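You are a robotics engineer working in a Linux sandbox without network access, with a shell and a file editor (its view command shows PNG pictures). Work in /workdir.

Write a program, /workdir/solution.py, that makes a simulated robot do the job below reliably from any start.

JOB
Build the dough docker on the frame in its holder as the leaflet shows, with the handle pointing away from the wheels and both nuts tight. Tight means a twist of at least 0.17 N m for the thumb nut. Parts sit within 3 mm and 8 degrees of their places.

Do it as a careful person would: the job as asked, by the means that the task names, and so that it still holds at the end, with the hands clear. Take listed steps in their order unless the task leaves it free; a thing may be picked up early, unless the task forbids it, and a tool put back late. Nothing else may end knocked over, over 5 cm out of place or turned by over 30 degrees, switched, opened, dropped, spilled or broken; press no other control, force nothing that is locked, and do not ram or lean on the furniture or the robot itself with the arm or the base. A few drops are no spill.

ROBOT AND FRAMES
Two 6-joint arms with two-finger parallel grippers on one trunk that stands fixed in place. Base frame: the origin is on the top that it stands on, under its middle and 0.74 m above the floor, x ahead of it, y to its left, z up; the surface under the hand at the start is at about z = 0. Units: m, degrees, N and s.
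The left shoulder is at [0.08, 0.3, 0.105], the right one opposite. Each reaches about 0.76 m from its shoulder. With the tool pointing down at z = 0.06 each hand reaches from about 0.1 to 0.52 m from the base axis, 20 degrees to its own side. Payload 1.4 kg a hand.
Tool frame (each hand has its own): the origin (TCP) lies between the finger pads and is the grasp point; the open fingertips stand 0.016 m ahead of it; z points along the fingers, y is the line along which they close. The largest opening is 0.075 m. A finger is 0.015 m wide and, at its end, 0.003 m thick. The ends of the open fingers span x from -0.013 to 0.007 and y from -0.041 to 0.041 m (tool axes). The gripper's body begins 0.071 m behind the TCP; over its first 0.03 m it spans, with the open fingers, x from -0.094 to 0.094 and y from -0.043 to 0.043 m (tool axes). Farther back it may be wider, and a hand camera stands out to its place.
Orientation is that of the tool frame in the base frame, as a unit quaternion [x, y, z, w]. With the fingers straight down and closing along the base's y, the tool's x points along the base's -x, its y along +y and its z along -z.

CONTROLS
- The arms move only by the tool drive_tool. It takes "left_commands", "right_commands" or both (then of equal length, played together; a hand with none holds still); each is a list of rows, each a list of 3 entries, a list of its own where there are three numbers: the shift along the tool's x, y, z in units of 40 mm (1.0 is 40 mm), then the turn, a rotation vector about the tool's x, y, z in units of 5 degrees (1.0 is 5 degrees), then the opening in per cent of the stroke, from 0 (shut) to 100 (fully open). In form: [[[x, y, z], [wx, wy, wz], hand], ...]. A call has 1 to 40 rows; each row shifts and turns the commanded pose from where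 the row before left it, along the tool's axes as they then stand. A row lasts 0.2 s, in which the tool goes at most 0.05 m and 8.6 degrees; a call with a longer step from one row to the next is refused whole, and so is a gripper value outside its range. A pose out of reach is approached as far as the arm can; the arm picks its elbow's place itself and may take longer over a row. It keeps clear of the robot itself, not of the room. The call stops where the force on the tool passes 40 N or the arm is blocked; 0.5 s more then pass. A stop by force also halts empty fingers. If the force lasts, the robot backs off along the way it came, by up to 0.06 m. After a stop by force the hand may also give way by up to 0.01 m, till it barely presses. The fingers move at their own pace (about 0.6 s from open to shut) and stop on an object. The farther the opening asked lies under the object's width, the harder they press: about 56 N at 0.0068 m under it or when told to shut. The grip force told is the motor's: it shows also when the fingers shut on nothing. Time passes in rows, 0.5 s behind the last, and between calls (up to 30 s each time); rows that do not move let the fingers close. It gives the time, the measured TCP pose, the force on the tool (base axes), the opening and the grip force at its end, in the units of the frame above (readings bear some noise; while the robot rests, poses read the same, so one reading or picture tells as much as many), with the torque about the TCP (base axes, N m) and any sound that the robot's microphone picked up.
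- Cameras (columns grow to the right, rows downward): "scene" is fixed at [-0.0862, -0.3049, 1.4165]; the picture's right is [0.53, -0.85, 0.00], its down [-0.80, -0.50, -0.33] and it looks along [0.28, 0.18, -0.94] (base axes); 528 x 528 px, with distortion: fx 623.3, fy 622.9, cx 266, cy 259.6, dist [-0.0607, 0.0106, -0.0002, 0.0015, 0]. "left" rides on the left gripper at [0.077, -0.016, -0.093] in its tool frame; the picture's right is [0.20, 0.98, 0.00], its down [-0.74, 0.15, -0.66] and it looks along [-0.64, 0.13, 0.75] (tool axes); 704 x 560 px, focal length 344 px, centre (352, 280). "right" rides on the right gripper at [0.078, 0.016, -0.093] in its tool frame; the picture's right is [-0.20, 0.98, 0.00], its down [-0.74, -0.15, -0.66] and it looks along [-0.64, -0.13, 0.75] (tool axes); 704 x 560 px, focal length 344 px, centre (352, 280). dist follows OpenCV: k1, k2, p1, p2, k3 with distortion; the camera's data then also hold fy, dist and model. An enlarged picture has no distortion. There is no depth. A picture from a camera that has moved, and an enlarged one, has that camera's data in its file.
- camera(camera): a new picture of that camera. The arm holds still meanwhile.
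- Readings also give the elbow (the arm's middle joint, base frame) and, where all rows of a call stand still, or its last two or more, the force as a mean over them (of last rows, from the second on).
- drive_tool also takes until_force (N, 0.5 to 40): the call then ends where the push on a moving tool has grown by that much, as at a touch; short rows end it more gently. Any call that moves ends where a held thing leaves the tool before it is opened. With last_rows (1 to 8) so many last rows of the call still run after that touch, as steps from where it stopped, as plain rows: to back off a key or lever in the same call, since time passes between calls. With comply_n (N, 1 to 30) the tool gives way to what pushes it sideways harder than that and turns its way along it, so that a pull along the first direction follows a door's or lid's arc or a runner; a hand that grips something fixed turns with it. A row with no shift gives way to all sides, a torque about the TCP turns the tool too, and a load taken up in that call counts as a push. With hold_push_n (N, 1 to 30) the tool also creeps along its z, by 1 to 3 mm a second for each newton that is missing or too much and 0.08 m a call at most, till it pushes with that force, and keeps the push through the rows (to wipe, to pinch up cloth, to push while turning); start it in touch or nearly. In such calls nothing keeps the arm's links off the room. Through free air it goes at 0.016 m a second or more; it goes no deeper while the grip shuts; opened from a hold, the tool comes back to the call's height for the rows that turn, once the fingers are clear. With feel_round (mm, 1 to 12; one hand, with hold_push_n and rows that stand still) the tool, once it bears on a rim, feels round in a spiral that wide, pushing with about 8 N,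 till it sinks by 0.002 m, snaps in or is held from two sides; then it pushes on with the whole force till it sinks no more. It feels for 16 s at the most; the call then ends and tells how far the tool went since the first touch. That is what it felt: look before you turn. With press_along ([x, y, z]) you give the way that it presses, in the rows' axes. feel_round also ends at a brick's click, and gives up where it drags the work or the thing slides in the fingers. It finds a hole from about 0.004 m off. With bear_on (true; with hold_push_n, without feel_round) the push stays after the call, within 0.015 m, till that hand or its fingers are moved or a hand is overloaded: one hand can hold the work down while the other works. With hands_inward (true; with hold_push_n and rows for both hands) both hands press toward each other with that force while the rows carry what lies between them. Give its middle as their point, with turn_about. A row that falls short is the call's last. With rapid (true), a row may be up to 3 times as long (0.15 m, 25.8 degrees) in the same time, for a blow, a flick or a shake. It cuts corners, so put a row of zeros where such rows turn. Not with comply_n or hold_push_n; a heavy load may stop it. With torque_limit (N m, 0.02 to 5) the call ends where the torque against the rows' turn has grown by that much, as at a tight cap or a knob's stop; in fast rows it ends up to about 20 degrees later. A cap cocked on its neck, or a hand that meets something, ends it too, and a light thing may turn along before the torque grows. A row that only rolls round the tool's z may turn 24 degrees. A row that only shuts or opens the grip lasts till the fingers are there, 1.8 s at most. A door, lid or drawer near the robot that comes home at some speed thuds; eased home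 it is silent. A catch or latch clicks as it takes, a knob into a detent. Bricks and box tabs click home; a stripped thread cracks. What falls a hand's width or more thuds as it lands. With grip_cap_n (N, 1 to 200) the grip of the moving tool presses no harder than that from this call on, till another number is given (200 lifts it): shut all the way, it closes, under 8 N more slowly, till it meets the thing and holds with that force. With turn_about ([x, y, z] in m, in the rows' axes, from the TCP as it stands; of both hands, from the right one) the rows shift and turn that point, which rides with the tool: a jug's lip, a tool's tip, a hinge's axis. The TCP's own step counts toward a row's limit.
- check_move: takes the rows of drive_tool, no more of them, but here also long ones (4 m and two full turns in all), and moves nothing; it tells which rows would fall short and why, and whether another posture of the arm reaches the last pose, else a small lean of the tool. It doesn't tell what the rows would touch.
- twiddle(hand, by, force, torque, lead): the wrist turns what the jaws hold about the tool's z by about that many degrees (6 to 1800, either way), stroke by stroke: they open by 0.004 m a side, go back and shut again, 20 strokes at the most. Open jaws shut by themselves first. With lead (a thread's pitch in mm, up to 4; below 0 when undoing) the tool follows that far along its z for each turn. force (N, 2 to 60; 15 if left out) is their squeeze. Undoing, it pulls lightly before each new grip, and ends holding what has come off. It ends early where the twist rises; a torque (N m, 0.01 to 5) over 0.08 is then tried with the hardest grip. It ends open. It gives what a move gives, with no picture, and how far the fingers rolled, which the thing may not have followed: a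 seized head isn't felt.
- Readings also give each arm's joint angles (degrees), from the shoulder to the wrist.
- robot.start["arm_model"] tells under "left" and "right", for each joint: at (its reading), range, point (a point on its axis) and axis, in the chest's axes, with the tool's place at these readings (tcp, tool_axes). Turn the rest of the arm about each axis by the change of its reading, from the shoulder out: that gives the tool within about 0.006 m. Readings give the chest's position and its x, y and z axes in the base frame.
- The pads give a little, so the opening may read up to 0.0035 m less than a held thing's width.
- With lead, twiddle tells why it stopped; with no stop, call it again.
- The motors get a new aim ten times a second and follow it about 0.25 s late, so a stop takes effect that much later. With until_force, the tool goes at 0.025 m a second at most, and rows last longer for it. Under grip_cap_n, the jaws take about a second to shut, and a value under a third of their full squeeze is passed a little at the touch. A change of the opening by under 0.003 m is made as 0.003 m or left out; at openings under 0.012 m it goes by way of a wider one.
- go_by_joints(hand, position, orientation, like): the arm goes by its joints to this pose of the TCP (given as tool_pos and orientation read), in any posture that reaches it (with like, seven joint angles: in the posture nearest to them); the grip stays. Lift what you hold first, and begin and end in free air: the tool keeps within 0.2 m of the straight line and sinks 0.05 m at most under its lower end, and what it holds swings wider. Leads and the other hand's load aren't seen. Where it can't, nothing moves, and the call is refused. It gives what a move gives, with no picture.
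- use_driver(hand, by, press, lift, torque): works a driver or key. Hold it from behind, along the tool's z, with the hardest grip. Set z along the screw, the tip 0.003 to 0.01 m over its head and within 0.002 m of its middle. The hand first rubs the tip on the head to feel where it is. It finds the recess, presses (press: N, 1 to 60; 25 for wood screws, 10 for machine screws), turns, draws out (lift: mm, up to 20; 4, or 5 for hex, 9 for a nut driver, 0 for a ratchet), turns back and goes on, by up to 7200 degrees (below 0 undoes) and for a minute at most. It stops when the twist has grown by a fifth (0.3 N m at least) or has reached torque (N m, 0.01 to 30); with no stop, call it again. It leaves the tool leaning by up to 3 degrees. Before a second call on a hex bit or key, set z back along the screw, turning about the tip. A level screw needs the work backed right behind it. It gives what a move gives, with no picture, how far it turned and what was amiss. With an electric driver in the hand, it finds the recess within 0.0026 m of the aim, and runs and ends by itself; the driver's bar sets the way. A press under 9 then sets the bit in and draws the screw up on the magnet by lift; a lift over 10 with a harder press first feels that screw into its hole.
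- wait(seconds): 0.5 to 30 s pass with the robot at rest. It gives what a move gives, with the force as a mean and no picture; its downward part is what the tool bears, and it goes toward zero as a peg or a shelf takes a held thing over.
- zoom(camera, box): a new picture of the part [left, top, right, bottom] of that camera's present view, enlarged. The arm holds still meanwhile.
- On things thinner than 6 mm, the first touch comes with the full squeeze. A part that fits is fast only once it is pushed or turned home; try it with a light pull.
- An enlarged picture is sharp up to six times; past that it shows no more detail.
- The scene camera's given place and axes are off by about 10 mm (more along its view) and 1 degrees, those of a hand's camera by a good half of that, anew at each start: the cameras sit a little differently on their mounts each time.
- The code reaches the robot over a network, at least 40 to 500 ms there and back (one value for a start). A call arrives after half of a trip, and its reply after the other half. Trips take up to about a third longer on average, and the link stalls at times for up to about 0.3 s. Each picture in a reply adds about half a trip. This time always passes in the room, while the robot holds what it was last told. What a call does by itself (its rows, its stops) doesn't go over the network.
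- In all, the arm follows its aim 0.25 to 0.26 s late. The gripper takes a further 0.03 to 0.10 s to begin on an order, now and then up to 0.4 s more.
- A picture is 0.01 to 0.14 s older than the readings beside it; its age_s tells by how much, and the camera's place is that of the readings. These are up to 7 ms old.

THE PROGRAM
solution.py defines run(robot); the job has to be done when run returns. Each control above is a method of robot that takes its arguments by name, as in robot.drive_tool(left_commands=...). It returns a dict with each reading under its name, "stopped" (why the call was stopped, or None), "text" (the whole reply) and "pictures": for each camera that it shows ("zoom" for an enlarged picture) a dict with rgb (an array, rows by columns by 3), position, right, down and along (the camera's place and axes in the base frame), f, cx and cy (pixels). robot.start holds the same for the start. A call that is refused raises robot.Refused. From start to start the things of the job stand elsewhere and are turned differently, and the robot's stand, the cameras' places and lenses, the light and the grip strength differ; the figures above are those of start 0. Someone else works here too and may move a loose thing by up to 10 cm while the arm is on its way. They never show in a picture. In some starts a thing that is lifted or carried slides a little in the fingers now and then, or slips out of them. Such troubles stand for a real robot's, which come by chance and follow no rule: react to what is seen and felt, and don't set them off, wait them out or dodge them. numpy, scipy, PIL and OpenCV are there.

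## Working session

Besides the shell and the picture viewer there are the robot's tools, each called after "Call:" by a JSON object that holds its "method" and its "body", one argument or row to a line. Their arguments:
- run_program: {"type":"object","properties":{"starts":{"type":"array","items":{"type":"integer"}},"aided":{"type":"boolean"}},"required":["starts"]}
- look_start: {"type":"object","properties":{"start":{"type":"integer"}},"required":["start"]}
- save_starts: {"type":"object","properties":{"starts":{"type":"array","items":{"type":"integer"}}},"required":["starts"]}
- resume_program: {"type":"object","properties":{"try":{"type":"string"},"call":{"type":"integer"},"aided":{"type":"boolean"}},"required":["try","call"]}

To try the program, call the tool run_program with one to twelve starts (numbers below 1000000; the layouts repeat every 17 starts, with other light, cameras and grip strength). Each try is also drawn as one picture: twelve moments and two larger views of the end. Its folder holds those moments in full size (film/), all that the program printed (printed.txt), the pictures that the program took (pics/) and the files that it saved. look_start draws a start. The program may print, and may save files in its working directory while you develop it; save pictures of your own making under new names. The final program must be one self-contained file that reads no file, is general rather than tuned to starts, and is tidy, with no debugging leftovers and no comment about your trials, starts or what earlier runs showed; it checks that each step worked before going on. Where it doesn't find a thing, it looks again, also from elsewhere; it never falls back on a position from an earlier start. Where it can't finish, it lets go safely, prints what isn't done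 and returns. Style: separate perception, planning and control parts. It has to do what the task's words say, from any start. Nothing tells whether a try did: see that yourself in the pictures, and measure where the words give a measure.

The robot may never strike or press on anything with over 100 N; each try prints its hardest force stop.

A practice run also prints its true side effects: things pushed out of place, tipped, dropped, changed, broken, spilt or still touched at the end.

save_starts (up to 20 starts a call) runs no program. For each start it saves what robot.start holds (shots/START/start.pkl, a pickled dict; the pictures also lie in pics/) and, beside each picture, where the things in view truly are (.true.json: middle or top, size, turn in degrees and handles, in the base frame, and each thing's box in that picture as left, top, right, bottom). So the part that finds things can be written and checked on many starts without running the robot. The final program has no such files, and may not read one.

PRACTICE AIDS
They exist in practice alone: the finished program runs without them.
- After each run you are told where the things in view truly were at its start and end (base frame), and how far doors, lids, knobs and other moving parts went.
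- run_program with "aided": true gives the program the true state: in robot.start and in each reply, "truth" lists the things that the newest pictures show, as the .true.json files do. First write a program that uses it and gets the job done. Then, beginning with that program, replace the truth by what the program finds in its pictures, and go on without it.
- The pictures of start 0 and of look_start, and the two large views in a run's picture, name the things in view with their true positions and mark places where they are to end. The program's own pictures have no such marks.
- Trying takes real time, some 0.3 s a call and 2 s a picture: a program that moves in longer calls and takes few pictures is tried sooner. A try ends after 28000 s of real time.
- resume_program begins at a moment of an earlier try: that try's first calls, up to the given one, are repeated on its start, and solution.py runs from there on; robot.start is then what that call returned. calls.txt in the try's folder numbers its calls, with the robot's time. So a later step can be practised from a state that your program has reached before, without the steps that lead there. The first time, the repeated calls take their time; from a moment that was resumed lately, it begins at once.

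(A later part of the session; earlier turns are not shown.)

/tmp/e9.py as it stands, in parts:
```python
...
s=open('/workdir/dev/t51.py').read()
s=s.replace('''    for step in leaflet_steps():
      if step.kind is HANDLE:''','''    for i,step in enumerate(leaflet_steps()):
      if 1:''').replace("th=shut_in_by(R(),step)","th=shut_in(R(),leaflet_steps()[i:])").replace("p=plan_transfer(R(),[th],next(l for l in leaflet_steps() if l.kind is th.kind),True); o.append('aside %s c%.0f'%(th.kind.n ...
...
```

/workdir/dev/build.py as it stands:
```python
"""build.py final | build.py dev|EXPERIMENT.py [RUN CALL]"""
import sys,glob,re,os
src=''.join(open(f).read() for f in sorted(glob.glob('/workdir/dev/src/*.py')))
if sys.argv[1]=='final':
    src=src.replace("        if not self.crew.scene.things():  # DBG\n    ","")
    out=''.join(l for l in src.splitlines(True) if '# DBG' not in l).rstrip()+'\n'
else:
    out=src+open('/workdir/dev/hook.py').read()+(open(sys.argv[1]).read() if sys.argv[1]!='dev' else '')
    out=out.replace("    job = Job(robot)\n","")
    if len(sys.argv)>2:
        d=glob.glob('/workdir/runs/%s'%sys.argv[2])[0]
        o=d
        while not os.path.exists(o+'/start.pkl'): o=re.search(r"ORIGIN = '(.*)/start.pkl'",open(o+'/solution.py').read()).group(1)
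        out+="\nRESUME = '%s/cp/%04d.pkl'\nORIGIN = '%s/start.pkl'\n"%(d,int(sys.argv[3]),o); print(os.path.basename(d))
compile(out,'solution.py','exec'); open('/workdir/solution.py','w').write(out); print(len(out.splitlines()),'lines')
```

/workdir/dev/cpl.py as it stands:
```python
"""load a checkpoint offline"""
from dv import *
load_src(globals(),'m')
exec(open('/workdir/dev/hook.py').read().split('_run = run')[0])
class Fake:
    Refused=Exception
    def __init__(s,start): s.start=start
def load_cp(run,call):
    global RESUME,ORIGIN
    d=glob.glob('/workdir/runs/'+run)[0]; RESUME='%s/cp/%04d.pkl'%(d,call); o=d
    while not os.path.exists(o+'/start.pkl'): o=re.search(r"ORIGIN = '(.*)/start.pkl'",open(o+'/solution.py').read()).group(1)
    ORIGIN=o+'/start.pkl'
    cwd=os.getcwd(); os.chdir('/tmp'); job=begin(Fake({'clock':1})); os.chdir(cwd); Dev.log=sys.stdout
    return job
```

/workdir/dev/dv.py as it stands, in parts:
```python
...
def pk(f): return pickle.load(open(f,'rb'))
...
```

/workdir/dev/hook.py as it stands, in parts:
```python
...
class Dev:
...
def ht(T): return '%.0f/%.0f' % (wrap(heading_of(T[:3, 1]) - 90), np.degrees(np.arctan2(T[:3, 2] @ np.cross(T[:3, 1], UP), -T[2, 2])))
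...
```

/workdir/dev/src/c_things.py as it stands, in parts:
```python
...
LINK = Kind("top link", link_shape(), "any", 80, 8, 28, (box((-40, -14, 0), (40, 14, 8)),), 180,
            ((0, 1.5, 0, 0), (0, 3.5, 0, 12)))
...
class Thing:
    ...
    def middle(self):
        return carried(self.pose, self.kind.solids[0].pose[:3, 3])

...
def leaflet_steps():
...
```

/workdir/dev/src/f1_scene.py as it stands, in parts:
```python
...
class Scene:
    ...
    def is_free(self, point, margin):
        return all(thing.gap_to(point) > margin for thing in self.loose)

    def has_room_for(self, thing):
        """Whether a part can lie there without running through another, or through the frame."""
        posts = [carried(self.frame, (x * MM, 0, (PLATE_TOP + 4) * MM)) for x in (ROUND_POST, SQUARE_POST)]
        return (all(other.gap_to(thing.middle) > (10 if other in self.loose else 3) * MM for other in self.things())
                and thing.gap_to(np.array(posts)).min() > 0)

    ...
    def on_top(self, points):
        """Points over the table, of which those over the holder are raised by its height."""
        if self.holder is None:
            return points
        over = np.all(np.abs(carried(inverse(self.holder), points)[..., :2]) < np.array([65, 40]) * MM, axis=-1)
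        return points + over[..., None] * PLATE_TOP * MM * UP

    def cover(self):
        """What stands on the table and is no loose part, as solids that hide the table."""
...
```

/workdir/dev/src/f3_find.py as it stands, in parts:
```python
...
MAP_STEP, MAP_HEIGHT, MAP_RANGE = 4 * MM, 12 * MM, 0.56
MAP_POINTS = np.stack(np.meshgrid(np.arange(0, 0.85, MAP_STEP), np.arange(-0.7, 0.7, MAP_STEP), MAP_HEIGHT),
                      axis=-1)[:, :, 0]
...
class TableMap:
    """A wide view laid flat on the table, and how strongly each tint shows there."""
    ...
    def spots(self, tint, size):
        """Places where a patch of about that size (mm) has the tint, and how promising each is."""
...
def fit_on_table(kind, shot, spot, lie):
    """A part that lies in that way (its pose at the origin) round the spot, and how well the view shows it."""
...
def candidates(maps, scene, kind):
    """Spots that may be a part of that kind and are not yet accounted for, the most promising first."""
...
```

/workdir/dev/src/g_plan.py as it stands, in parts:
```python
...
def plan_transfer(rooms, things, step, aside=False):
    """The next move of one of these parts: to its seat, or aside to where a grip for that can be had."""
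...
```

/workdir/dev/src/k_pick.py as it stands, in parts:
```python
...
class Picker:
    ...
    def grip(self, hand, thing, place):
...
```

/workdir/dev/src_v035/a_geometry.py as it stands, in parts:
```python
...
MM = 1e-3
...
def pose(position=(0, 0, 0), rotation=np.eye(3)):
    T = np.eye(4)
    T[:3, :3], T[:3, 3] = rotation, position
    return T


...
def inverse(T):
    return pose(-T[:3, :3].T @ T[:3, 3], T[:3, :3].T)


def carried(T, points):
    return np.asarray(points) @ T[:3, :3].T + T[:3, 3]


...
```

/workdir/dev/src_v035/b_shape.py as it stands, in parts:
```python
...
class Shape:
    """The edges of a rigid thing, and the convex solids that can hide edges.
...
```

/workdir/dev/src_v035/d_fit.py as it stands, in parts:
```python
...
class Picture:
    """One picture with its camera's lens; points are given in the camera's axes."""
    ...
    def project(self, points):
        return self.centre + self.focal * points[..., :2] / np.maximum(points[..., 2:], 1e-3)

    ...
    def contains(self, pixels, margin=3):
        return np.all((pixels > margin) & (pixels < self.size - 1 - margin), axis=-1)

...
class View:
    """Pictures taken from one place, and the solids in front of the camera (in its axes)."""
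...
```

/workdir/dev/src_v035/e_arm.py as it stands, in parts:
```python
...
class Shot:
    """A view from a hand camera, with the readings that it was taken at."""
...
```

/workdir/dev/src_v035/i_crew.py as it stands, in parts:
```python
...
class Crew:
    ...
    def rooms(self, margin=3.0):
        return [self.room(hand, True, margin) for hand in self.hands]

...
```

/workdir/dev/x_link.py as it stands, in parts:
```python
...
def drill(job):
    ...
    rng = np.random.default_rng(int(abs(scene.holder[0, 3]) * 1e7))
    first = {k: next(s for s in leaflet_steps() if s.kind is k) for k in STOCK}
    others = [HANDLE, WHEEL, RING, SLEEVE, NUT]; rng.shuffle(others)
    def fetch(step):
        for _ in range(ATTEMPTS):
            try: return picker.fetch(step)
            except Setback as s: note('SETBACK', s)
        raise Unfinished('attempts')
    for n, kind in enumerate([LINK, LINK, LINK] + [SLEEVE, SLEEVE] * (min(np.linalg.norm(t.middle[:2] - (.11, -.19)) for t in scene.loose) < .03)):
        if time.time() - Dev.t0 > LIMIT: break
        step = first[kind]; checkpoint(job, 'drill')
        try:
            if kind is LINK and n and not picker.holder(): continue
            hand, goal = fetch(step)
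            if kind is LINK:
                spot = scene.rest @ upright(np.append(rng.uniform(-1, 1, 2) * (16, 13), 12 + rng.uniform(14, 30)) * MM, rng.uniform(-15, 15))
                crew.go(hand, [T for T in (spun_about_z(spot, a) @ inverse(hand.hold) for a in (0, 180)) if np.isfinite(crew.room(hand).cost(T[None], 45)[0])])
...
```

```bash
cd /workdir/dev; sed -i 's/\[SLEEVE, SLEEVE\] \* (min/[SLEEVE, SLEEVE] * bool(min/' x_link.py; python3 build.py x_link.py; export OMP_NUM_THREADS=1; cat > t66.py <<'EOF'
from cpl import *
for k in (201,207,209):
    d='/workdir/runs/037_start%d'%k
    cp=sorted(glob.glob(d+'/cp/*.pkl'))[0]
    job=load_cp('037_start%d'%k,int(cp[-8:-4])); sc=job.crew.scene
    step=leaflet_steps()[12]
    link=[t for t in sc.loose if t.kind is LINK]
    import time; t=time.time()
    tr=plan_transfer(job.crew.rooms(),link,step); print(k,tr.arm.side,ht(tr.pick),tr.cost,tr.grip[:3,3]/MM,time.time()-t)
    for off in (26,-26):
        link[0].pose=sc.rest@pose((0,off*MM,2*MM))
        tr=plan_transfer(job.crew.rooms(),link,step); print(k,off,tr and (tr.arm.side,ht(tr.pick),tr.cost,tr.grip[:3,3]/MM))
    print([LINK]*bool(min(np.linalg.norm(t.middle[:2] - (.11, -.19)) for t in sc.loose) < .03) and 1)
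EOF
python3 t66.py; tail -32 x_link.py | head -14
```

```text
2848 lines
201 right 83/25 1.7293059273364897 [-1.8  0.  19. ] 0.09469985961914062
201 26 ('left', '-97/45', np.float64(1.4175135507296366), array([-7.4,  0. , 17.8]))
201 -26 ('right', '83/25', np.float64(1.7400007657053047), array([-1.8,  0. , 19. ]))
[]
207 right 90/40 3.3284030846758035 [-6.1  0.  18.3] 0.08868694305419922
207 26 ('right', '90/40', np.float64(3.546522985268618), array([-6.1,  0. , 18.3]))
207 -26 ('right', '90/40', np.float64(3.2901890891634205), array([-6.1,  0. , 18.3]))
[]
209 left -90/50 2.1509367169717173 [-8.7  0.  17.1] 0.08580899238586426
209 26 ('left', '-90/45', np.float64(2.6477751280917836), array([-7.4,  0. , 17.8]))
209 -26 ('left', '-90/45', np.float64(2.8275749733978444), array([-7.4,  0. , 17.8]))
1
    others = [HANDLE, WHEEL, RING, SLEEVE, NUT]; rng.shuffle(others)
    def fetch(step):
        for _ in range(ATTEMPTS):
            try: return picker.fetch(step)
            except Setback as s: note('SETBACK', s)
        raise Unfinished('attempts')
    for n, kind in enumerate([LINK, LINK, LINK] + [SLEEVE, SLEEVE] * bool(min(np.linalg.norm(t.middle[:2] - (.11, -.19)) for t in scene.loose) < .03)):
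        if time.time() - Dev.t0 > LIMIT: break
        step = first[kind]; checkpoint(job, 'drill')
        try:
            if kind is LINK and n and not picker.holder(): continue
            hand, goal = fetch(step)
            if kind is LINK:
                spot = scene.rest @ upright(np.append(rng.uniform(-1, 1, 2) * (16, 13), 12 + rng.uniform(14, 30)) * MM, rng.uniform(-15, 15))
```

Call:
{"method": "run_program", "body": {
  "starts": [201,203,204,206,207,208,209],
  "aided": true
}}

```text
start 201: the program ran to its end; ended at 285 s after 182 calls; force stops 0; side effects: none; picture: runs/040_start201/film.png
truly, at the start (base frame, m): docker wheel middle [0.479, -0.063, 0.007], turned -31.0 degrees; docker wheel middle [0.555, 0.268, 0.007], turned 65.0 degrees; spacer ring middle [0.467, 0.174, 0.005], turned 158.0 degrees; docker wheel middle [0.22, 0.158, 0.007], turned 110.0 degrees; spacer ring middle [0.447, 0.096, 0.005], turned 27.0 degrees; docker wheel middle [0.387, 0.249, 0.007], turned -157.0 degrees; spacer ring middle [0.313, 0.116, 0.005], turned 140.0 degrees; docker wheel middle [0.355, 0.435, 0.007], turned 16.0 degrees; long sleeve middle [0.208, -0.333, 0.021], turned 113.0 degrees; docker handle middle [0.394, -0.324, 0.013], turned -134.0 degrees; top link middle [0.298, -0.278, 0.016], turned -97.0 degrees; thumb nut middle [0.267, -0.505, 0.009], turned -23.0 degrees; thumb nut middle [0.241, -0.213, 0.009], turned 67.0 degrees; docker frame middle [0.4, -0.06, 0.081], turned -90.0 degrees; leaflet middle [0.64, -0.023, 0.133], turned -91.0 degrees
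truly, at the end (base frame, m): docker wheel middle [0.479, -0.063, 0.007], turned -31.0 degrees; docker wheel middle [0.555, 0.268, 0.007], turned 65.0 degrees; spacer ring middle [0.467, 0.174, 0.005], turned 158.0 degrees; docker wheel middle [0.22, 0.158, 0.007], turned 110.0 degrees; spacer ring middle [0.447, 0.096, 0.005], turned 27.0 degrees; docker wheel middle [0.387, 0.249, 0.007], turned -157.0 degrees; spacer ring middle [0.313, 0.116, 0.005], turned 140.0 degrees; docker wheel middle [0.355, 0.435, 0.007], turned 16.0 degrees; long sleeve middle [0.208, -0.333, 0.021], turned 113.0 degrees; docker handle middle [0.394, -0.324, 0.013], turned -134.0 degrees; top link middle [0.183, 0.021, 0.004], turned -102.0 degrees; thumb nut middle [0.267, -0.505, 0.009], turned -23.0 degrees; feed bridge middle [0.18, 0.82, 0.045], turned -93.0 degrees
the right hand has lost a top link
the right hand has lost a top link
the right hand has lost a top link
drill over
The dough docker is built, and both nuts are tight.

start 203: the program ran to its end; ended at 290 s after 206 calls; force stops 0; side effects: none; picture: runs/040_start203/film.png
truly, at the start (base frame, m): docker wheel middle [0.411, 0.103, 0.007], turned -111.0 degrees; spacer ring middle [0.37, 0.463, 0.005], turned 73.0 degrees; docker wheel middle [0.291, -0.011, 0.007], turned 101.0 degrees; spacer ring middle [0.452, 0.198, 0.005], turned -149.0 degrees; docker wheel middle [0.315, 0.322, 0.007], turned 75.0 degrees; spacer ring middle [0.341, -0.093, 0.005], turned 142.0 degrees; docker wheel middle [0.355, 0.201, 0.007], turned 126.0 degrees; spacer ring middle [0.157, 0.141, 0.005], turned -34.0 degrees; docker wheel middle [0.583, 0.374, 0.007], turned 102.0 degrees; long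 sleeve middle [0.417, -0.183, 0.021], turned 177.0 degrees; long sleeve middle [0.408, -0.128, 0.021], turned 20.0 degrees; docker handle middle [0.528, -0.033, 0.013], turned 88.0 degrees; top link middle [0.347, -0.213, 0.016], turned -86.0 degrees; thumb nut middle [0.198, -0.335, 0.009], turned 140.0 degrees; thumb nut middle [0.353, -0.356, 0.009], turned 162.0 degrees; docker frame middle [0.45, -0.01, 0.081], turned -90.0 degrees
truly, at the end (base frame, m): docker wheel middle [0.411, 0.103, 0.007], turned -111.0 degrees; spacer ring middle [0.37, 0.463, 0.005], turned 73.0 degrees; docker wheel middle [0.291, -0.011, 0.007], turned 101.0 degrees; spacer ring middle [0.452, 0.198, 0.005], turned -149.0 degrees; docker wheel middle [0.315, 0.322, 0.007], turned 75.0 degrees; spacer ring middle [0.341, -0.093, 0.005], turned 142.0 degrees; docker wheel middle [0.355, 0.201, 0.007], turned 126.0 degrees; spacer ring middle [0.157, 0.141, 0.005], turned -34.0 degrees; docker wheel middle [0.583, 0.374, 0.007], turned 102.0 degrees; long sleeve middle [0.417, -0.183, 0.021], turned 177.0 degrees; long sleeve middle [0.408, -0.128, 0.021], turned 20.0 degrees; docker handle middle [0.528, -0.033, 0.013], turned 88.0 degrees; top link middle [0.344, -0.185, 0.013], turned -81.0 degrees; thumb nut middle [0.198, -0.335, 0.009], turned 140.0 degrees; thumb nut middle [0.353, -0.356, 0.009], turned 162.0 degrees
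the left hand has lost a top link
FAIL top link no top link is to be seen
drill over
The dough docker is built, and both nuts are tight.

start 204: the program ran to its end; ended at 219 s after 165 calls; force stops 0; side effects: none; picture: runs/040_start204/film.png
truly, at the start (base frame, m): docker wheel middle [0.524, -0.135, 0.007], turned 58.0 degrees; spacer ring middle [0.41, 0.391, 0.005], turned -180.0 degrees; docker wheel middle [0.266, 0.417, 0.007], turned 150.0 degrees; spacer ring middle [0.305, 0.243, 0.005], turned 13.0 degrees; spacer ring middle [0.366, 0.233, 0.005], turned -22.0 degrees; docker wheel middle [0.312, 0.147, 0.007], turned -101.0 degrees; spacer ring middle [0.312, 0.311, 0.005], turned 64.0 degrees; docker wheel middle [0.445, 0.131, 0.007], turned -150.0 degrees; long sleeve middle [0.366, -0.412, 0.021], turned -48.0 degrees; long sleeve middle [0.593, -0.406, 0.021], turned -81.0 degrees; docker handle middle [0.405, -0.136, 0.013], turned 98.0 degrees; top link middle [0.345, -0.22, 0.016], turned -90.0 degrees; thumb nut middle [0.501, -0.296, 0.009], turned 165.0 degrees; thumb nut middle [0.287, -0.088, 0.009], turned 102.0 degrees; leaflet middle [0.688, -0.044, 0.133], turned -90.0 degrees
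truly, at the end (base frame, m): docker wheel middle [0.524, -0.135, 0.007], turned 58.0 degrees; spacer ring middle [0.41, 0.391, 0.005], turned -180.0 degrees; docker wheel middle [0.266, 0.417, 0.007], turned 150.0 degrees; spacer ring middle [0.305, 0.243, 0.005], turned 13.0 degrees; docker wheel middle [0.233, 0.193, 0.007], turned 3.0 degrees; spacer ring middle [0.366, 0.233, 0.005], turned -22.0 degrees; docker wheel middle [0.312, 0.147, 0.007], turned -101.0 degrees; spacer ring middle [0.312, 0.311, 0.005], turned 64.0 degrees; docker wheel middle [0.445, 0.131, 0.007], turned -150.0 degrees; long sleeve middle [0.366, -0.412, 0.021], turned -48.0 degrees; long sleeve middle [0.593, -0.406, 0.021], turned -81.0 degrees; docker handle middle [0.405, -0.136, 0.013], turned 98.0 degrees; top link middle [0.3, 0.016, 0.004], turned -120.0 degrees; thumb nut middle [0.501, -0.296, 0.009], turned 165.0 degrees; thumb nut middle [0.287, -0.088, 0.009], turned 102.0 degrees
the left hand has lost a top link
the right hand has lost a top link
the right hand has lost a top link
drill over
The dough docker is built, and both nuts are tight.

start 206: the program ran to its end; ended at 281 s after 210 calls; force stops 0; side effects: none; picture: runs/040_start206/film.png
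truly, at the start (base frame, m): docker wheel middle [0.209, 0.034, 0.007], turned -1.0 degrees; spacer ring middle [0.138, 0.292, 0.005], turned -110.0 degrees; docker wheel middle [0.48, 0.365, 0.007], turned -99.0 degrees; spacer ring middle [0.398, 0.061, 0.005], turned 18.0 degrees; docker wheel middle [0.348, 0.356, 0.007], turned 142.0 degrees; spacer ring middle [0.211, 0.278, 0.005], turned 140.0 degrees; docker wheel middle [0.338, 0.129, 0.007], turned -152.0 degrees; spacer ring middle [0.292, -0.027, 0.005], turned 66.0 degrees; docker wheel middle [0.128, 0.101, 0.007], turned -113.0 degrees; long sleeve middle [0.454, 0.063, 0.021], turned -34.0 degrees; long sleeve middle [0.458, -0.013, 0.021], turned -161.0 degrees; docker handle middle [0.191, -0.117, 0.013], turned -165.0 degrees; top link middle [0.297, -0.265, 0.016], turned -88.0 degrees; thumb nut middle [0.423, -0.342, 0.009], turned 23.0 degrees; thumb nut middle [0.427, -0.183, 0.009], turned 138.0 degrees; docker frame middle [0.4, -0.06, 0.081], turned -90.0 degrees
truly, at the end (base frame, m): docker wheel middle [0.209, 0.034, 0.007], turned -1.0 degrees; spacer ring middle [0.138, 0.292, 0.005], turned -110.0 degrees; docker wheel middle [0.48, 0.365, 0.007], turned -99.0 degrees; spacer ring middle [0.398, 0.061, 0.005], turned 18.0 degrees; docker wheel middle [0.348, 0.356, 0.007], turned 142.0 degrees; spacer ring middle [0.211, 0.278, 0.005], turned 140.0 degrees; docker wheel middle [0.338, 0.129, 0.007], turned -152.0 degrees; spacer ring middle [0.292, -0.027, 0.005], turned 66.0 degrees; docker wheel middle [0.128, 0.101, 0.007], turned -113.0 degrees; long sleeve middle [0.454, 0.063, 0.021], turned -34.0 degrees; long sleeve middle [0.458, -0.013, 0.021], turned -161.0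 degrees; docker handle middle [0.191, -0.117, 0.013], turned -165.0 degrees; top link middle [0.272, -0.239, 0.007], turned -110.0 degrees; thumb nut middle [0.423, -0.342, 0.009], turned 23.0 degrees; thumb nut middle [0.427, -0.183, 0.009], turned 138.0 degrees
the right hand has lost a top link
the right hand has lost a top link
FAIL top link attempts
drill over
The dough docker is built, and both nuts are tight.

start 207: the program ran to its end; ended at 287 s after 171 calls; force stops 0; side effects: none; picture: runs/040_start207/film.png
truly, at the start (base frame, m): docker wheel middle [0.345, 0.069, 0.007], turned 13.0 degrees; spacer ring middle [0.259, -0.078, 0.005], turned -25.0 degrees; docker wheel middle [0.346, 0.2, 0.007], turned 124.0 degrees; spacer ring middle [0.43, 0.272, 0.005], turned -82.0 degrees; docker wheel middle [0.383, 0.411, 0.007], turned -4.0 degrees; docker wheel middle [0.466, 0.346, 0.007], turned -171.0 degrees; spacer ring middle [0.315, 0.36, 0.005], turned -98.0 degrees; docker wheel middle [0.596, 0.286, 0.007], turned 66.0 degrees; long sleeve middle [0.46, -0.436, 0.021], turned 81.0 degrees; long sleeve middle [0.406, -0.328, 0.021], turned -123.0 degrees; docker handle middle [0.234, -0.285, 0.013], turned 99.0 degrees; top link middle [0.345, -0.27, 0.016], turned -90.0 degrees; thumb nut middle [0.36, -0.159, 0.009], turned -123.0 degrees; docker frame middle [0.45, -0.06, 0.081], turned -90.0 degrees; leaflet middle [0.6, 0.009, 0.133], turned -84.0 degrees
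truly, at the end (base frame, m): docker wheel middle [0.345, 0.069, 0.007], turned 13.0 degrees; spacer ring middle [0.259, -0.078, 0.005], turned -25.0 degrees; docker wheel middle [0.346, 0.2, 0.007], turned 124.0 degrees; spacer ring middle [0.43, 0.272, 0.005], turned -82.0 degrees; docker wheel middle [0.383, 0.411, 0.007], turned -4.0 degrees; spacer ring middle [0.323, -0.081, 0.005], turned -42.0 degrees; docker wheel middle [0.466, 0.346, 0.007], turned -171.0 degrees; spacer ring middle [0.315, 0.36, 0.005], turned -98.0 degrees; docker wheel middle [0.596, 0.286, 0.007], turned 66.0 degrees; long sleeve middle [0.46, -0.436, 0.021], turned 81.0 degrees; long sleeve middle [0.406, -0.328, 0.021], turned -123.0 degrees; docker handle middle [0.234, -0.285, 0.013], turned 99.0 degrees; top link middle [0.309, -0.267, 0.004], turned -92.0 degrees; thumb nut middle [0.36, -0.159, 0.009], turned -123.0 degrees; thumb nut middle [0.306, -0.161, 0.009], turned 155.0 degrees; feed bridge middle [0.23, 0.82, 0.045], turned -93.0 degrees
the right hand has lost a top link
the right hand has lost a top link
the right hand has lost a top link
FAIL top link no top link is to be seen
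drill over
The dough docker is built, and both nuts are tight.

start 208: the program ran to its end; ended at 275 s after 174 calls; force stops 0; side effects: none; picture: runs/040_start208/film.png
truly, at the start (base frame, m): docker wheel middle [0.415, 0.285, 0.007], turned 94.0 degrees; spacer ring middle [0.31, 0.013, 0.005], turned -45.0 degrees; docker wheel middle [0.337, 0.115, 0.007], turned 60.0 degrees; spacer ring middle [0.359, -0.044, 0.005], turned 52.0 degrees; docker wheel middle [0.434, 0.374, 0.007], turned -154.0 degrees; docker wheel middle [0.509, 0.154, 0.007], turned -4.0 degrees; spacer ring middle [0.34, 0.352, 0.005], turned 138.0 degrees; docker wheel middle [0.616, 0.253, 0.007], turned 8.0 degrees; long sleeve middle [0.403, -0.183, 0.021], turned 74.0 degrees; long sleeve middle [0.414, -0.389, 0.021], turned 77.0 degrees; docker handle middle [0.415, -0.283, 0.013], turned 74.0 degrees; top link middle [0.345, -0.22, 0.016], turned -90.0 degrees; thumb nut middle [0.349, -0.102, 0.009], turned -136.0 degrees; thumb nut middle [0.478, -0.27, 0.009], turned 3.0 degrees; docker frame middle [0.45, -0.01, 0.081], turned -90.0 degrees; leaflet middle [0.663, -0.14, 0.133], turned -96.0 degrees
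truly, at the end (base frame, m): docker wheel middle [0.415, 0.285, 0.007], turned 94.0 degrees; spacer ring middle [0.31, 0.013, 0.005], turned -45.0 degrees; docker wheel middle [0.337, 0.115, 0.007], turned 60.0 degrees; spacer ring middle [0.359, -0.044, 0.005], turned 52.0 degrees; docker wheel middle [0.434, 0.374, 0.007], turned -154.0 degrees; spacer ring middle [0.266, 0.452, 0.005], turned 137.0 degrees; docker wheel middle [0.509, 0.154, 0.007], turned -4.0 degrees; spacer ring middle [0.34, 0.352, 0.005], turned 138.0 degrees; docker wheel middle [0.616, 0.253, 0.007], turned 8.0 degrees; long sleeve middle [0.403, -0.183, 0.021], turned 74.0 degrees; long sleeve middle [0.414, -0.389, 0.021], turned 77.0 degrees; docker handle middle [0.415, -0.283, 0.013], turned 74.0 degrees; top link middle [0.368, -0.189, 0.007], turned -77.0 degrees; thumb nut middle [0.349, -0.102, 0.009], turned -136.0 degrees; thumb nut middle [0.478, -0.27, 0.009], turned 3.0 degrees
the left hand has lost a top link
the left hand has lost a top link
FAIL top link attempts
drill over
The dough docker is built, and both nuts are tight.

start 209: the program ran to its end; ended at 407 s after 263 calls; force stops 0; side effects: none; picture: runs/040_start209/film.png
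truly, at the start (base frame, m): docker wheel middle [0.326, 0.272, 0.007], turned 77.0 degrees; spacer ring middle [0.427, 0.12, 0.005], turned 160.0 degrees; docker wheel middle [0.434, 0.492, 0.007], turned 41.0 degrees; spacer ring middle [0.33, 0.177, 0.005], turned 118.0 degrees; docker wheel middle [0.194, 0.418, 0.007], turned 172.0 degrees; spacer ring middle [0.643, 0.263, 0.005], turned 160.0 degrees; docker wheel middle [0.457, 0.224, 0.007], turned -115.0 degrees; spacer ring middle [0.385, 0.215, 0.005], turned -91.0 degrees; docker wheel middle [0.633, 0.367, 0.007], turned 120.0 degrees; long sleeve middle [0.11, -0.19, 0.021], turned -117.0 degrees; long sleeve middle [0.395, -0.045, 0.021], turned 175.0 degrees; docker handle middle [0.435, -0.27, 0.013], turned 102.0 degrees; top link middle [0.343, -0.214, 0.016], turned -90.0 degrees; thumb nut middle [0.522, -0.191, 0.009], turned 60.0 degrees; thumb nut middle [0.424, -0.426, 0.009], turned 23.0 degrees; docker frame middle [0.45, -0.01, 0.081], turned -90.0 degrees
truly, at the end (base frame, m): docker wheel middle [0.326, 0.272, 0.007], turned 77.0 degrees; spacer ring middle [0.427, 0.12, 0.005], turned 160.0 degrees; docker wheel middle [0.434, 0.492, 0.007], turned 41.0 degrees; spacer ring middle [0.33, 0.177, 0.005], turned 118.0 degrees; docker wheel middle [0.194, 0.418, 0.007], turned 172.0 degrees; spacer ring middle [0.643, 0.263, 0.005], turned 160.0 degrees; docker wheel middle [0.457, 0.224, 0.007], turned -115.0 degrees; spacer ring middle [0.385, 0.215, 0.005], turned -91.0 degrees; docker wheel middle [0.633, 0.367, 0.007], turned 120.0 degrees; long sleeve middle [0.301, 0.0, 0.021], turned -87.0 degrees; long sleeve middle [0.202, -0.099, 0.021], turned -144.0 degrees; docker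 handle middle [0.439, -0.27, 0.013], turned 98.0 degrees; top link middle [0.4, -0.219, 0.004], turned -100.0 degrees; thumb nut middle [0.522, -0.191, 0.009], turned 60.0 degrees; thumb nut middle [0.424, -0.426, 0.009], turned 23.0 degrees; feed bridge middle [0.23, 0.87, 0.045], turned -93.0 degrees
the left hand has lost a top link
the right hand has lost a top link
the right hand has lost a top link
FAIL top link no top link is to be seen
drill over
The dough docker is built, and both nuts are tight.
```

```bash
cd /workdir/runs; grep -h "RESULT" 040*/log.txt | cut -c1-110 | awk '{print $3,$4,$5,$6}' | sort | uniq -c; for k in 203 206 207 208 209; do echo "== $k"; awk '/DROP top link/{buf=""} {buf=buf"\n"$0} /RESULT FAIL/{print buf; exit}' 040_start$k/log.txt | grep -v "glance\|checkpoint\|refusal" | grep -v "leaning.*est-true \[ *-\?[0-9][0-9][0-9]\?\." | cut -c1-125 | head -13; done; echo; awk '/RESULT FAIL/{f=1} f' 040_start209/log.txt | grep -v "checkpoint\|sight" | cut -c1-150 | head -24
```

```text
      5 RESULT FAIL top link
      2 RESULT got sleeve 
     11 RESULT ok top link
== 203

 108   115 DROP top link [ 338.9 -191.5   41.4] frame [ 181.5 -112.1   41.4]
 113   124 found top link 0.84 [ 352.2 -185.6] 0 est-true [ 8.2 -0.6 -9. ] yaw 4.1 true tilt 12 est 0.0
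 113   124 PLAN top link on both studs, 112 mm up left [ 352.2 -185.6] -77/45 3.5 True 3 [ 0.  0. 40.]
 118   135 leaning top link 0.79 287 est-true [-0.7 -3.4  1.6] yaw 0.2 true tilt 12 est 0.0
 118   135 sight top link 0.79 [-9.  -2.8 10.6] est-true [-0.7 -3.4  1.6] yaw 0.2 true tilt 12 est 0.0
 120   137 leaning top link 0.81 287 est-true [-0.8 -3.8  2. ] yaw 0.1 true tilt 12 est 0.0
 120   137 sight top link 0.81 [-0.  -0.4  0.4] est-true [-0.8 -3.8  2. ] yaw 0.1 true tilt 12 est 0.0
 121   140    settle [ 1.5 -1.   1.6]
 122   140    settle [-0.1 -1.8  1.9]
 123   140 sight top link 0.41 [-1.  10.1  4. ] est-true [-1.7  6.4  6. ] yaw 1.2 true tilt 12 est 0.0
 125   143 SETBACK the top link is not where it was seen
 130   154 found top link 0.82 [ 349.2 -179.3] 0 est-true [ 5.2  5.7 -9. ] yaw 1.9 true tilt 12 est 0.0
== 206

 137   150 DROP top link [ 288.6 -252.2   48.6] frame [ 192.6 -112.7   48.6]
 140   153 leaning top link 0.67 222 est-true [-1.5  0.1  2.4] yaw -0.1 true tilt 15 est 0.0
 140   153 leaning top link 0.71 280 est-true [-0.8  0.7  0.5] yaw 0.1 true tilt 15 est 0.0
 140   153 found top link 0.67 [ 267.3 -240.4] 0 est-true [-4.7 -1.4  9. ] yaw -0.2 true tilt 15 est 0.0
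 140   153 PLAN top link on both studs, 112 mm up right [ 267.3 -240.4] 70/30 1.5 True 3 [ 0.  0. 40.]
 143   158 leaning top link 0.81 229 est-true [0.  0.5 0.8] yaw -0.3 true tilt 15 est 0.0
 143   158 sight top link 0.81 [ 4.7  1.9 -8.2] est-true [0.  0.5 0.8] yaw -0.3 true tilt 15 est 0.0
 145   160 leaning top link 0.8 229 est-true [-0.5  1.8  0.6] yaw -0.0 true tilt 15 est 0.0
 145   160 sight top link 0.8 [-0.5  1.2 -0.2] est-true [-0.5  1.8  0.6] yaw -0.0 true tilt 15 est 0.0
 146   163    settle [-1.   0.4 -0.1]
 147   163 sight top link 0.46 [-4.2 -6.7  3.5] est-true [-4.6 -4.9  4.1] yaw -0.6 true tilt 15 est 0.0
 149   165 SETBACK the top link is not where it was seen
== 207

 123   178 DROP top link [ 332.6 -272.1   43.3] frame [ 213.  -119.1   43.3]
 126   181 leaning top link 0.73 287 est-true [ 6.8 -3.5 -9.1] yaw -3.1 true tilt 10 est 0.0
 126   181 leaning top link 0.73 287 est-true [ 6.7 -3.5 -8.8] yaw -3.4 true tilt 10 est 0.0
 126   181 found top link 0.67 [ 320.5 -274.6] 0 est-true [ 3.5 -0.6 -3.1] yaw -3.1 true tilt 10 est 0.0
 126   181 PLAN top link on both studs, 112 mm up right [ 320.5 -274.6] 84/40 3.2 True 3 [ 0.  0. 40.]
 129   189 leaning top link 0.73 229 est-true [0.6 1.1 0.2] yaw -0.8 true tilt 10 est 0.0
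 129   189 sight top link 0.73 [-2.9  1.8  3.4] est-true [0.6 1.1 0.2] yaw -0.8 true tilt 10 est 0.0
 131   192 leaning top link 0.72 229 est-true [0.2 2.3 0.4] yaw -0.4 true tilt 10 est 0.0
 131   192 sight top link 0.72 [-0.4  1.2  0.1] est-true [0.2 2.3 0.4] yaw -0.4 true tilt 10 est 0.0
 132   195    settle [0.4 0.2 1.8]
 133   195 sight top link 0.53 [-0.6 -5.3  0.8] est-true [-0.4 -3.   1.2] yaw -1.0 true tilt 10 est 0.0
 134   197    settle [0.2 3.  1.3]
== 208

 134   174 DROP top link [ 351.6 -197.7   56.8] frame [187.6 -99.7  56.8]
 136   180   > head pan, tilt: [4.3, 43.9]
 138   184   > head pan, tilt: [4.3, 43.9]
 139   184 found top link 0.8 [ 367.8 -191.2] 0 est-true [-0.2 -2.2 -3. ] yaw 2.6 true tilt 15 est 0.0
 139   184 PLAN top link on both studs, 112 mm up right [ 367.8 -191.2] 106/-30 27.4 False 1 [ 0.  0. 40.]
 141   193   > head pan, tilt: [4.3, 43.9]
 142   193 leaning top link 0.89 263 est-true [2.5 0.7 3.2] yaw 0.1 true tilt 15 est 0.0
 142   193 sight top link 0.89 [2.7 2.9 6.2] est-true [2.5 0.7 3.2] yaw 0.1 true tilt 15 est 0.0
 142   193 SETBACK no hand can take the top link where it is thought to lie
 144   200   > head pan, tilt: [4.3, 43.9]
 145   200 found top link 0.84 [ 371.4 -191.7] 0 est-true [ 3.4 -2.7 -3. ] yaw -0.0 true tilt 15 est 0.0
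 145   200 SETBACK no hand can take the top link where it is thought to lie
== 209

 169   248 DROP top link [ 357.9 -226.8   49.3] frame [217.  -93.5  49.3]
 178   266 leaning top link 0.56 229 est-true [ -0.5 175.6  29.6] yaw -22.1 true tilt 180 est 0.0
 187   288 leaning top link 0.46 210 est-true [  0.3 242.4   1.6] yaw -8.2 true tilt 180 est 36.9
 197   308 leaning top link 0.54 229 est-true [ -7.  156.3  12.9] yaw -3.5 true tilt 180 est 0.0
 202   319 RESULT FAIL top link no top link is to be seen [ 400 -219    4] y-100 t180

 202   319 RESULT FAIL top link no top link is to be seen [ 400 -219    4] y-100 t180
 202   319 PLAN sleeve on the square post, 0 mm up right [396.6 -44.8] 20/35 0.3 True 3 [ 0.  0. 40.]
 208   333    settle [ 1.9 -0.7  1. ]
 209   334    settle [-0.2 -1.2 -1. ]
 211   336    settle [-0.3 -1.5 -0.9]
 212   337    settle [ 0.5 -0.6 -0.7]
 213   339 gripped 22.0 21.2
 215   341 held 0.77 180 [-0.8 -0.4  0.7] [0.1 0.  0. ] est-true [0.7 1.8 1. ] yaw 0.0 true tilt 1 est 0.7
 215   341 seat 30/35 0.4
 215   341 RESULT got sleeve
 218   344 held 0.73 182 [-0.1  0.   0.1] [-0.  -0.1  0. ] est-true [0.1 1.9 2.6] yaw -0.0 true tilt 1 est 0.1
 222   351 PLAN sleeve on the square post, 0 mm up right [ 112.1 -194.1] 140/30 9.6 True 3 [ 0.  0. 40.]
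 223   351    refusal right hand would fall short: row 28, 33 (row 28: the arm wou ... (row 28: the arm would meet the robot's body; short by 0.011 m 
 223   351 PLAN sleeve on the square post, 0 mm up right [ 112.1 -194.1] -10/30 10.2 True 3 [ 0.  0. 40.]
 224   351    refusal right hand would fall short: row 26, 31, 36 (row 26: the arm ... (row 26: the arm would meet the robot's body; short by 0.007 m 
 224   351 PLAN sleeve on the square post, 0 mm up right [ 112.1 -194.1] 150/30 10.9 True 3 [ 0.  0. 40.]
 225   351    refusal right hand would fall short: row 30, 33, 35 (row 30: the arm ... (row 30: the arm would meet the robot's body; short by 0.011 m 
 225   351 PLAN sleeve on the square post, 0 mm up right [ 112.1 -194.1] 30/20 11.1 False 3 [ 0.  0. 40.]
 231   365    settle [0.8 0.6 1.4]
 233   367 gripped 22.0 21.7
 235   369 held 0.78 204 [-0.4 -0.3  0.8] [ 0.2 -0.6  0. ] est-true [0.9 1.3 1.7] yaw -0.0 true tilt 0 est 0.4
 238   373 held 0.8 203 [-0.1  0.   0. ] [ 0.   0.1 -0. ] est-true [1.5 1.2 3.7] yaw -0.0 true tilt 1 est 0.3
 242   380 PLAN sleeve on the square post, 0 mm up right [180.  40.] 70/35 0.2 True 3 [ 0.  0. 40.]
 248   386    settle [-0.8  1.3  2.4]
```

```bash
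cd /workdir/dev; export OMP_NUM_THREADS=1; cat > t67.py <<'EOF'
from cpl import *
import time
def cases():
  for k in (203,207,209):
    d='/workdir/runs/040_start%d'%k
    log=open(d+'/log.txt').read().splitlines()
    end=next(int(l.split()[0]) for l in log if 'RESULT FAIL top link' in l)
    st=max(int(l.split()[0]) for l in log if 'DROP top link' in l and int(l.split()[0])<end)
    last=max([st]+[int(l.split()[0]) for l in log if 'SETBACK' in l and int(l.split()[0])<end])
    job=load_cp('040_start%d'%k,st)
    for f in sorted(glob.glob(d+'/dbg/*glance.pkl')):
        if not last<int(os.path.basename(f)[:4])<=end: continue
        x=pk(f); t=[t for t in x['truth'] if t['name']=='top link']
        if not t: continue
        arm=job.crew.hands[x['side']=='right'].arm; sh=Shape(); sh.solids=x['blind']
        shot=Shot(arm,x['joints'],View([Picture(cv2.imdecode(r,1),fo,c) for r,fo,c in x['pics']],sh))
        Dev.truth=x['truth']
        yield k,job,shot,t[0]
if __name__=='__main__':
  ims=[]
  for k,job,shot,t in cases():
    Dev.log=open('/dev/null','w'); sc=job.crew.scene; c=np.array(t['centre'])
    table=TableMap(shot,sc.cover(),sc.on_top(MAP_POINTS))
    sp=[s for _,s in candidates([table],sc,LINK)]; dist=[np.linalg.norm((s-c)[:2])/MM for s in sp]
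    t0=time.time(); th,sup=fit_on_table(LINK,shot,np.append(c[:2],MAP_HEIGHT),np.eye(4)); t0=time.time()-t0
    print(k,'spots',len(sp),'nearest %.0f rank %d'%(min(dist+[999]),np.argmin(dist+[999])),'fit at truth %.2f'%sup,(th.middle-c)/MM,'room',sc.has_room_for(th),'%.2fs'%t0)
    p=shot.view.pictures[-1]; P=carried(inverse(shot.camera),c); u=p.project(P); r=int(p.focal*.09/P[2])
    im=cv2.copyMakeBorder(np.ascontiguousarray(p.rgb[:,:,::-1]),400,400,400,400,0); u=(u+400).astype(int)
    if p.contains(u-400): ims.append(cv2.resize(im[u[1]-r:u[1]+r,u[0]-r:u[0]+r],(230,230),interpolation=cv2.INTER_CUBIC))
  while len(ims)%6: ims.append(ims[0]*0)
  cv2.imwrite('/tmp/l.png',np.vstack([np.hstack(ims[i:i+6]) for i in range(0,len(ims),6)]))
EOF
python3 t67.py
```

```text
203 spots 4 nearest 7 rank 0 fit at truth 0.82 [ 5.4  5.9 -9. ] room True 0.18s
203 spots 6 nearest 19 rank 0 fit at truth 0.84 [ 9.5 -2.  -9. ] room True 0.18s
203 spots 8 nearest 16 rank 1 fit at truth 0.56 [ 4.2 -0.4 -9. ] room True 0.13s
203 spots 7 nearest 6 rank 0 fit at truth 0.68 [ 8.2  2.3 -9. ] room True 0.16s
203 spots 2 nearest 211 rank 0 fit at truth 0.00 [ 2.4  0.1 -9. ] room True 0.01s
203 spots 4 nearest 35 rank 0 fit at truth 0.63 [ 4.9 -4.7 -9. ] room True 0.14s
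203 spots 5 nearest 489 rank 4 fit at truth 0.00 [  6.6 -18.   -9. ] room True 0.01s
203 spots 6 nearest 446 rank 2 fit at truth 0.00 [ 5.4  4.9 -9. ] room True 0.01s
203 spots 2 nearest 241 rank 1 fit at truth 0.00 [  6.8 -13.8  -9. ] room True 0.01s
207 spots 9 nearest 23 rank 0 fit at truth 0.66 [1.3 0.9 0. ] room True 0.16s
207 spots 5 nearest 26 rank 0 fit at truth 0.49 [2. 2. 0.] room True 0.15s
207 spots 6 nearest 35 rank 0 fit at truth 0.53 [2.1 0.7 0. ] room True 0.16s
207 spots 6 nearest 16 rank 0 fit at truth 0.65 [ 1.6 -0.1  0. ] room True 0.12s
207 spots 4 nearest 208 rank 0 fit at truth 0.00 [ 1.1 -3.2  0. ] room True 0.01s
207 spots 5 nearest 133 rank 2 fit at truth 0.00 [0.6 3.2 0. ] room True 0.01s
207 spots 6 nearest 368 rank 5 fit at truth 0.00 [  4.  -24.8   0. ] room True 0.01s
207 spots 3 nearest 261 rank 0 fit at truth 0.00 [3.4 5.  0. ] room True 0.01s
207 spots 1 nearest 261 rank 0 fit at truth 0.00 [ 4.5 -1.8  0. ] room True 0.01s
209 spots 4 nearest 60 rank 0 fit at truth 0.62 [0.6 0.4 0. ] room False 0.16s
209 spots 4 nearest 56 rank 0 fit at truth 0.66 [ 1.2 -0.2  0. ] room False 0.17s
209 spots 3 nearest 61 rank 0 fit at truth 0.64 [1.4 0.8 0. ] room False 0.15s
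209 spots 2 nearest 57 rank 0 fit at truth 0.66 [3.9 0.8 0. ] room False 0.17s
209 spots 4 nearest 407 rank 3 fit at truth 0.00 [2.4 2.9 0. ] room False 0.01s
209 spots 4 nearest 64 rank 0 fit at truth 0.46 [-6.9 -3.4  0. ] room True 0.08s
209 spots 6 nearest 261 rank 4 fit at truth 0.00 [  8.6 -18.2  -0. ] room False 0.01s
209 spots 6 nearest 172 rank 0 fit at truth 0.73 [-0.1 -1.3  0. ] room False 0.12s
209 spots 6 nearest 613 rank 5 fit at truth 0.00 [  6.8 -22.2   0. ] room False 0.01s
```

View /tmp/l.png

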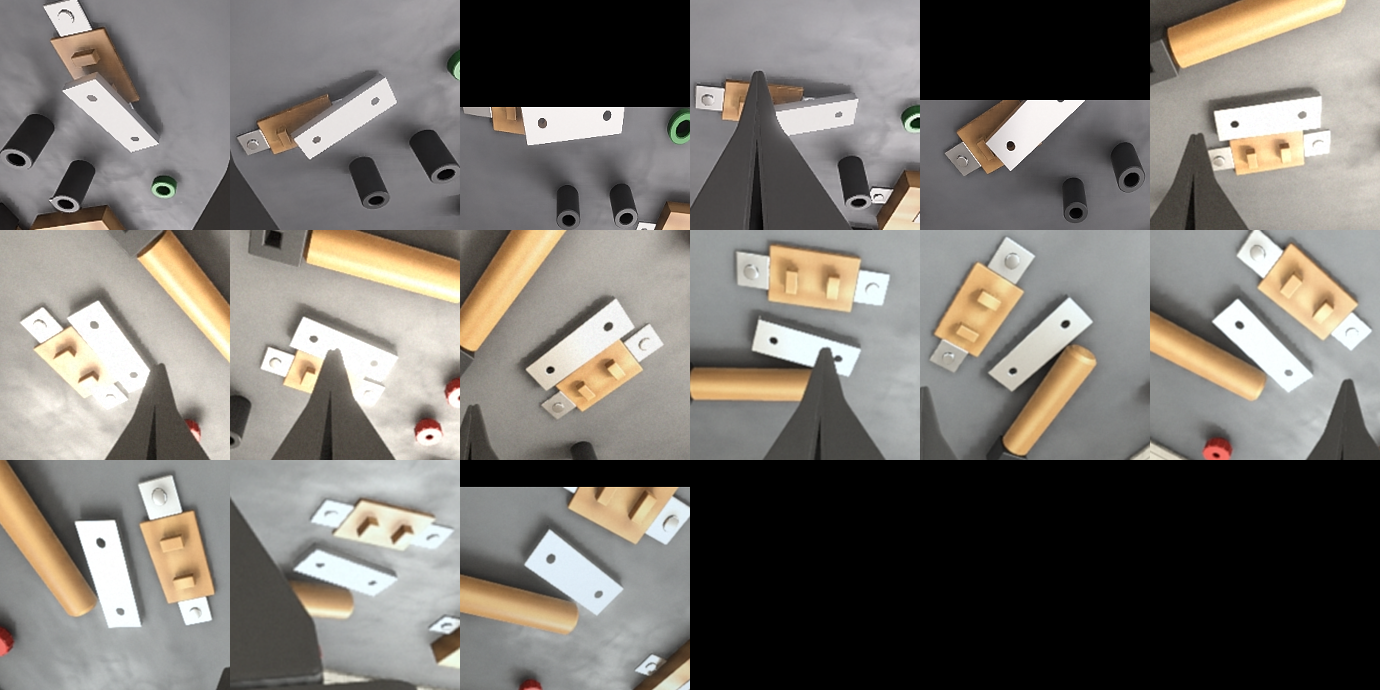

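```bash
cd /workdir/dev; export OMP_NUM_THREADS=1; cat > t68.py <<'EOF'
from cpl import *
from multiprocessing import Pool
import random
items=[]
for d in sorted(glob.glob('/workdir/runs/040_start*')+glob.glob('/workdir/runs/037_start*')):
    log=open(d+'/log.txt').read().splitlines()
    for l in log:
        if 'DROP top link' in l:
            st=int(l.split()[0]); end=min([int(x.split()[0]) for x in log if 'RESULT' in x and int(x.split()[0])>st]+[9999])
            items+=[(d,st,f) for f in sorted(glob.glob(d+'/dbg/*glance.pkl')) if st<int(os.path.basename(f)[:4])<=end]
random.seed(1); random.shuffle(items); print(len(items)); items=items[:56]
def one(it):
    d,st,f=it; job=load_cp(os.path.basename(d),st); Dev.log=open('/dev/null','w'); sc=job.crew.scene
    x=pk(f); t=[t for t in x['truth'] if t['name']=='top link']
    arm=job.crew.hands[x['side']=='right'].arm; sh=Shape(); sh.solids=x['blind']
    shot=Shot(arm,x['joints'],View([Picture(cv2.imdecode(r,1),fo,c) for r,fo,c in x['pics']],sh))
    table=TableMap(shot,sc.cover(),sc.on_top(MAP_POINTS)); out=[]
    c=np.array(t[0]['centre']) if t else np.ones(3)*9
    for tint,size in (('any',60),('white',30)):
        sp=[s for _,_,s in sorted(table.spots(tint,size),key=lambda s:-s[0]) if sc.is_free(s,6*MM)][:7]
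        fits=[fit_on_table(LINK,shot,s,np.eye(4)) for s in sp]
        err=[np.linalg.norm((th.middle-c)[:2]) for th,_ in fits]
        out+=[max([s for (_,s),e in zip(fits,err) if e<.018]+[0]),max([s for (th,s),e in zip(fits,err) if e>=.018 and sc.has_room_for(th)]+[0])]
    return out+[t[0]['tilt'] if t else -1]
with Pool(3) as p: R=np.array(p.map(one,items))
np.set_printoptions(precision=2,linewidth=200)
print('false any',np.sort(R[:,1])[-8:],'white',np.sort(R[:,3])[-8:])
for th in (.66,.6,.56): print(th,'any',(R[:,0]>th).sum(),'white',(R[:,2]>th).sum(),'both',(R[:,[0,2]].max(1)>th).sum())
EOF
time python3 t68.py
```

```text
138
false any [0.52 0.53 0.53 0.54 0.55 0.56 0.57 0.58] white [0.52 0.53 0.54 0.54 0.55 0.56 0.57 0.57]
0.66 any 29 white 31 both 31
0.6 any 34 white 39 both 39
0.56 any 34 white 39 both 39
real	0m51.587s
user	1m39.257s
sys	0m0.390s
```

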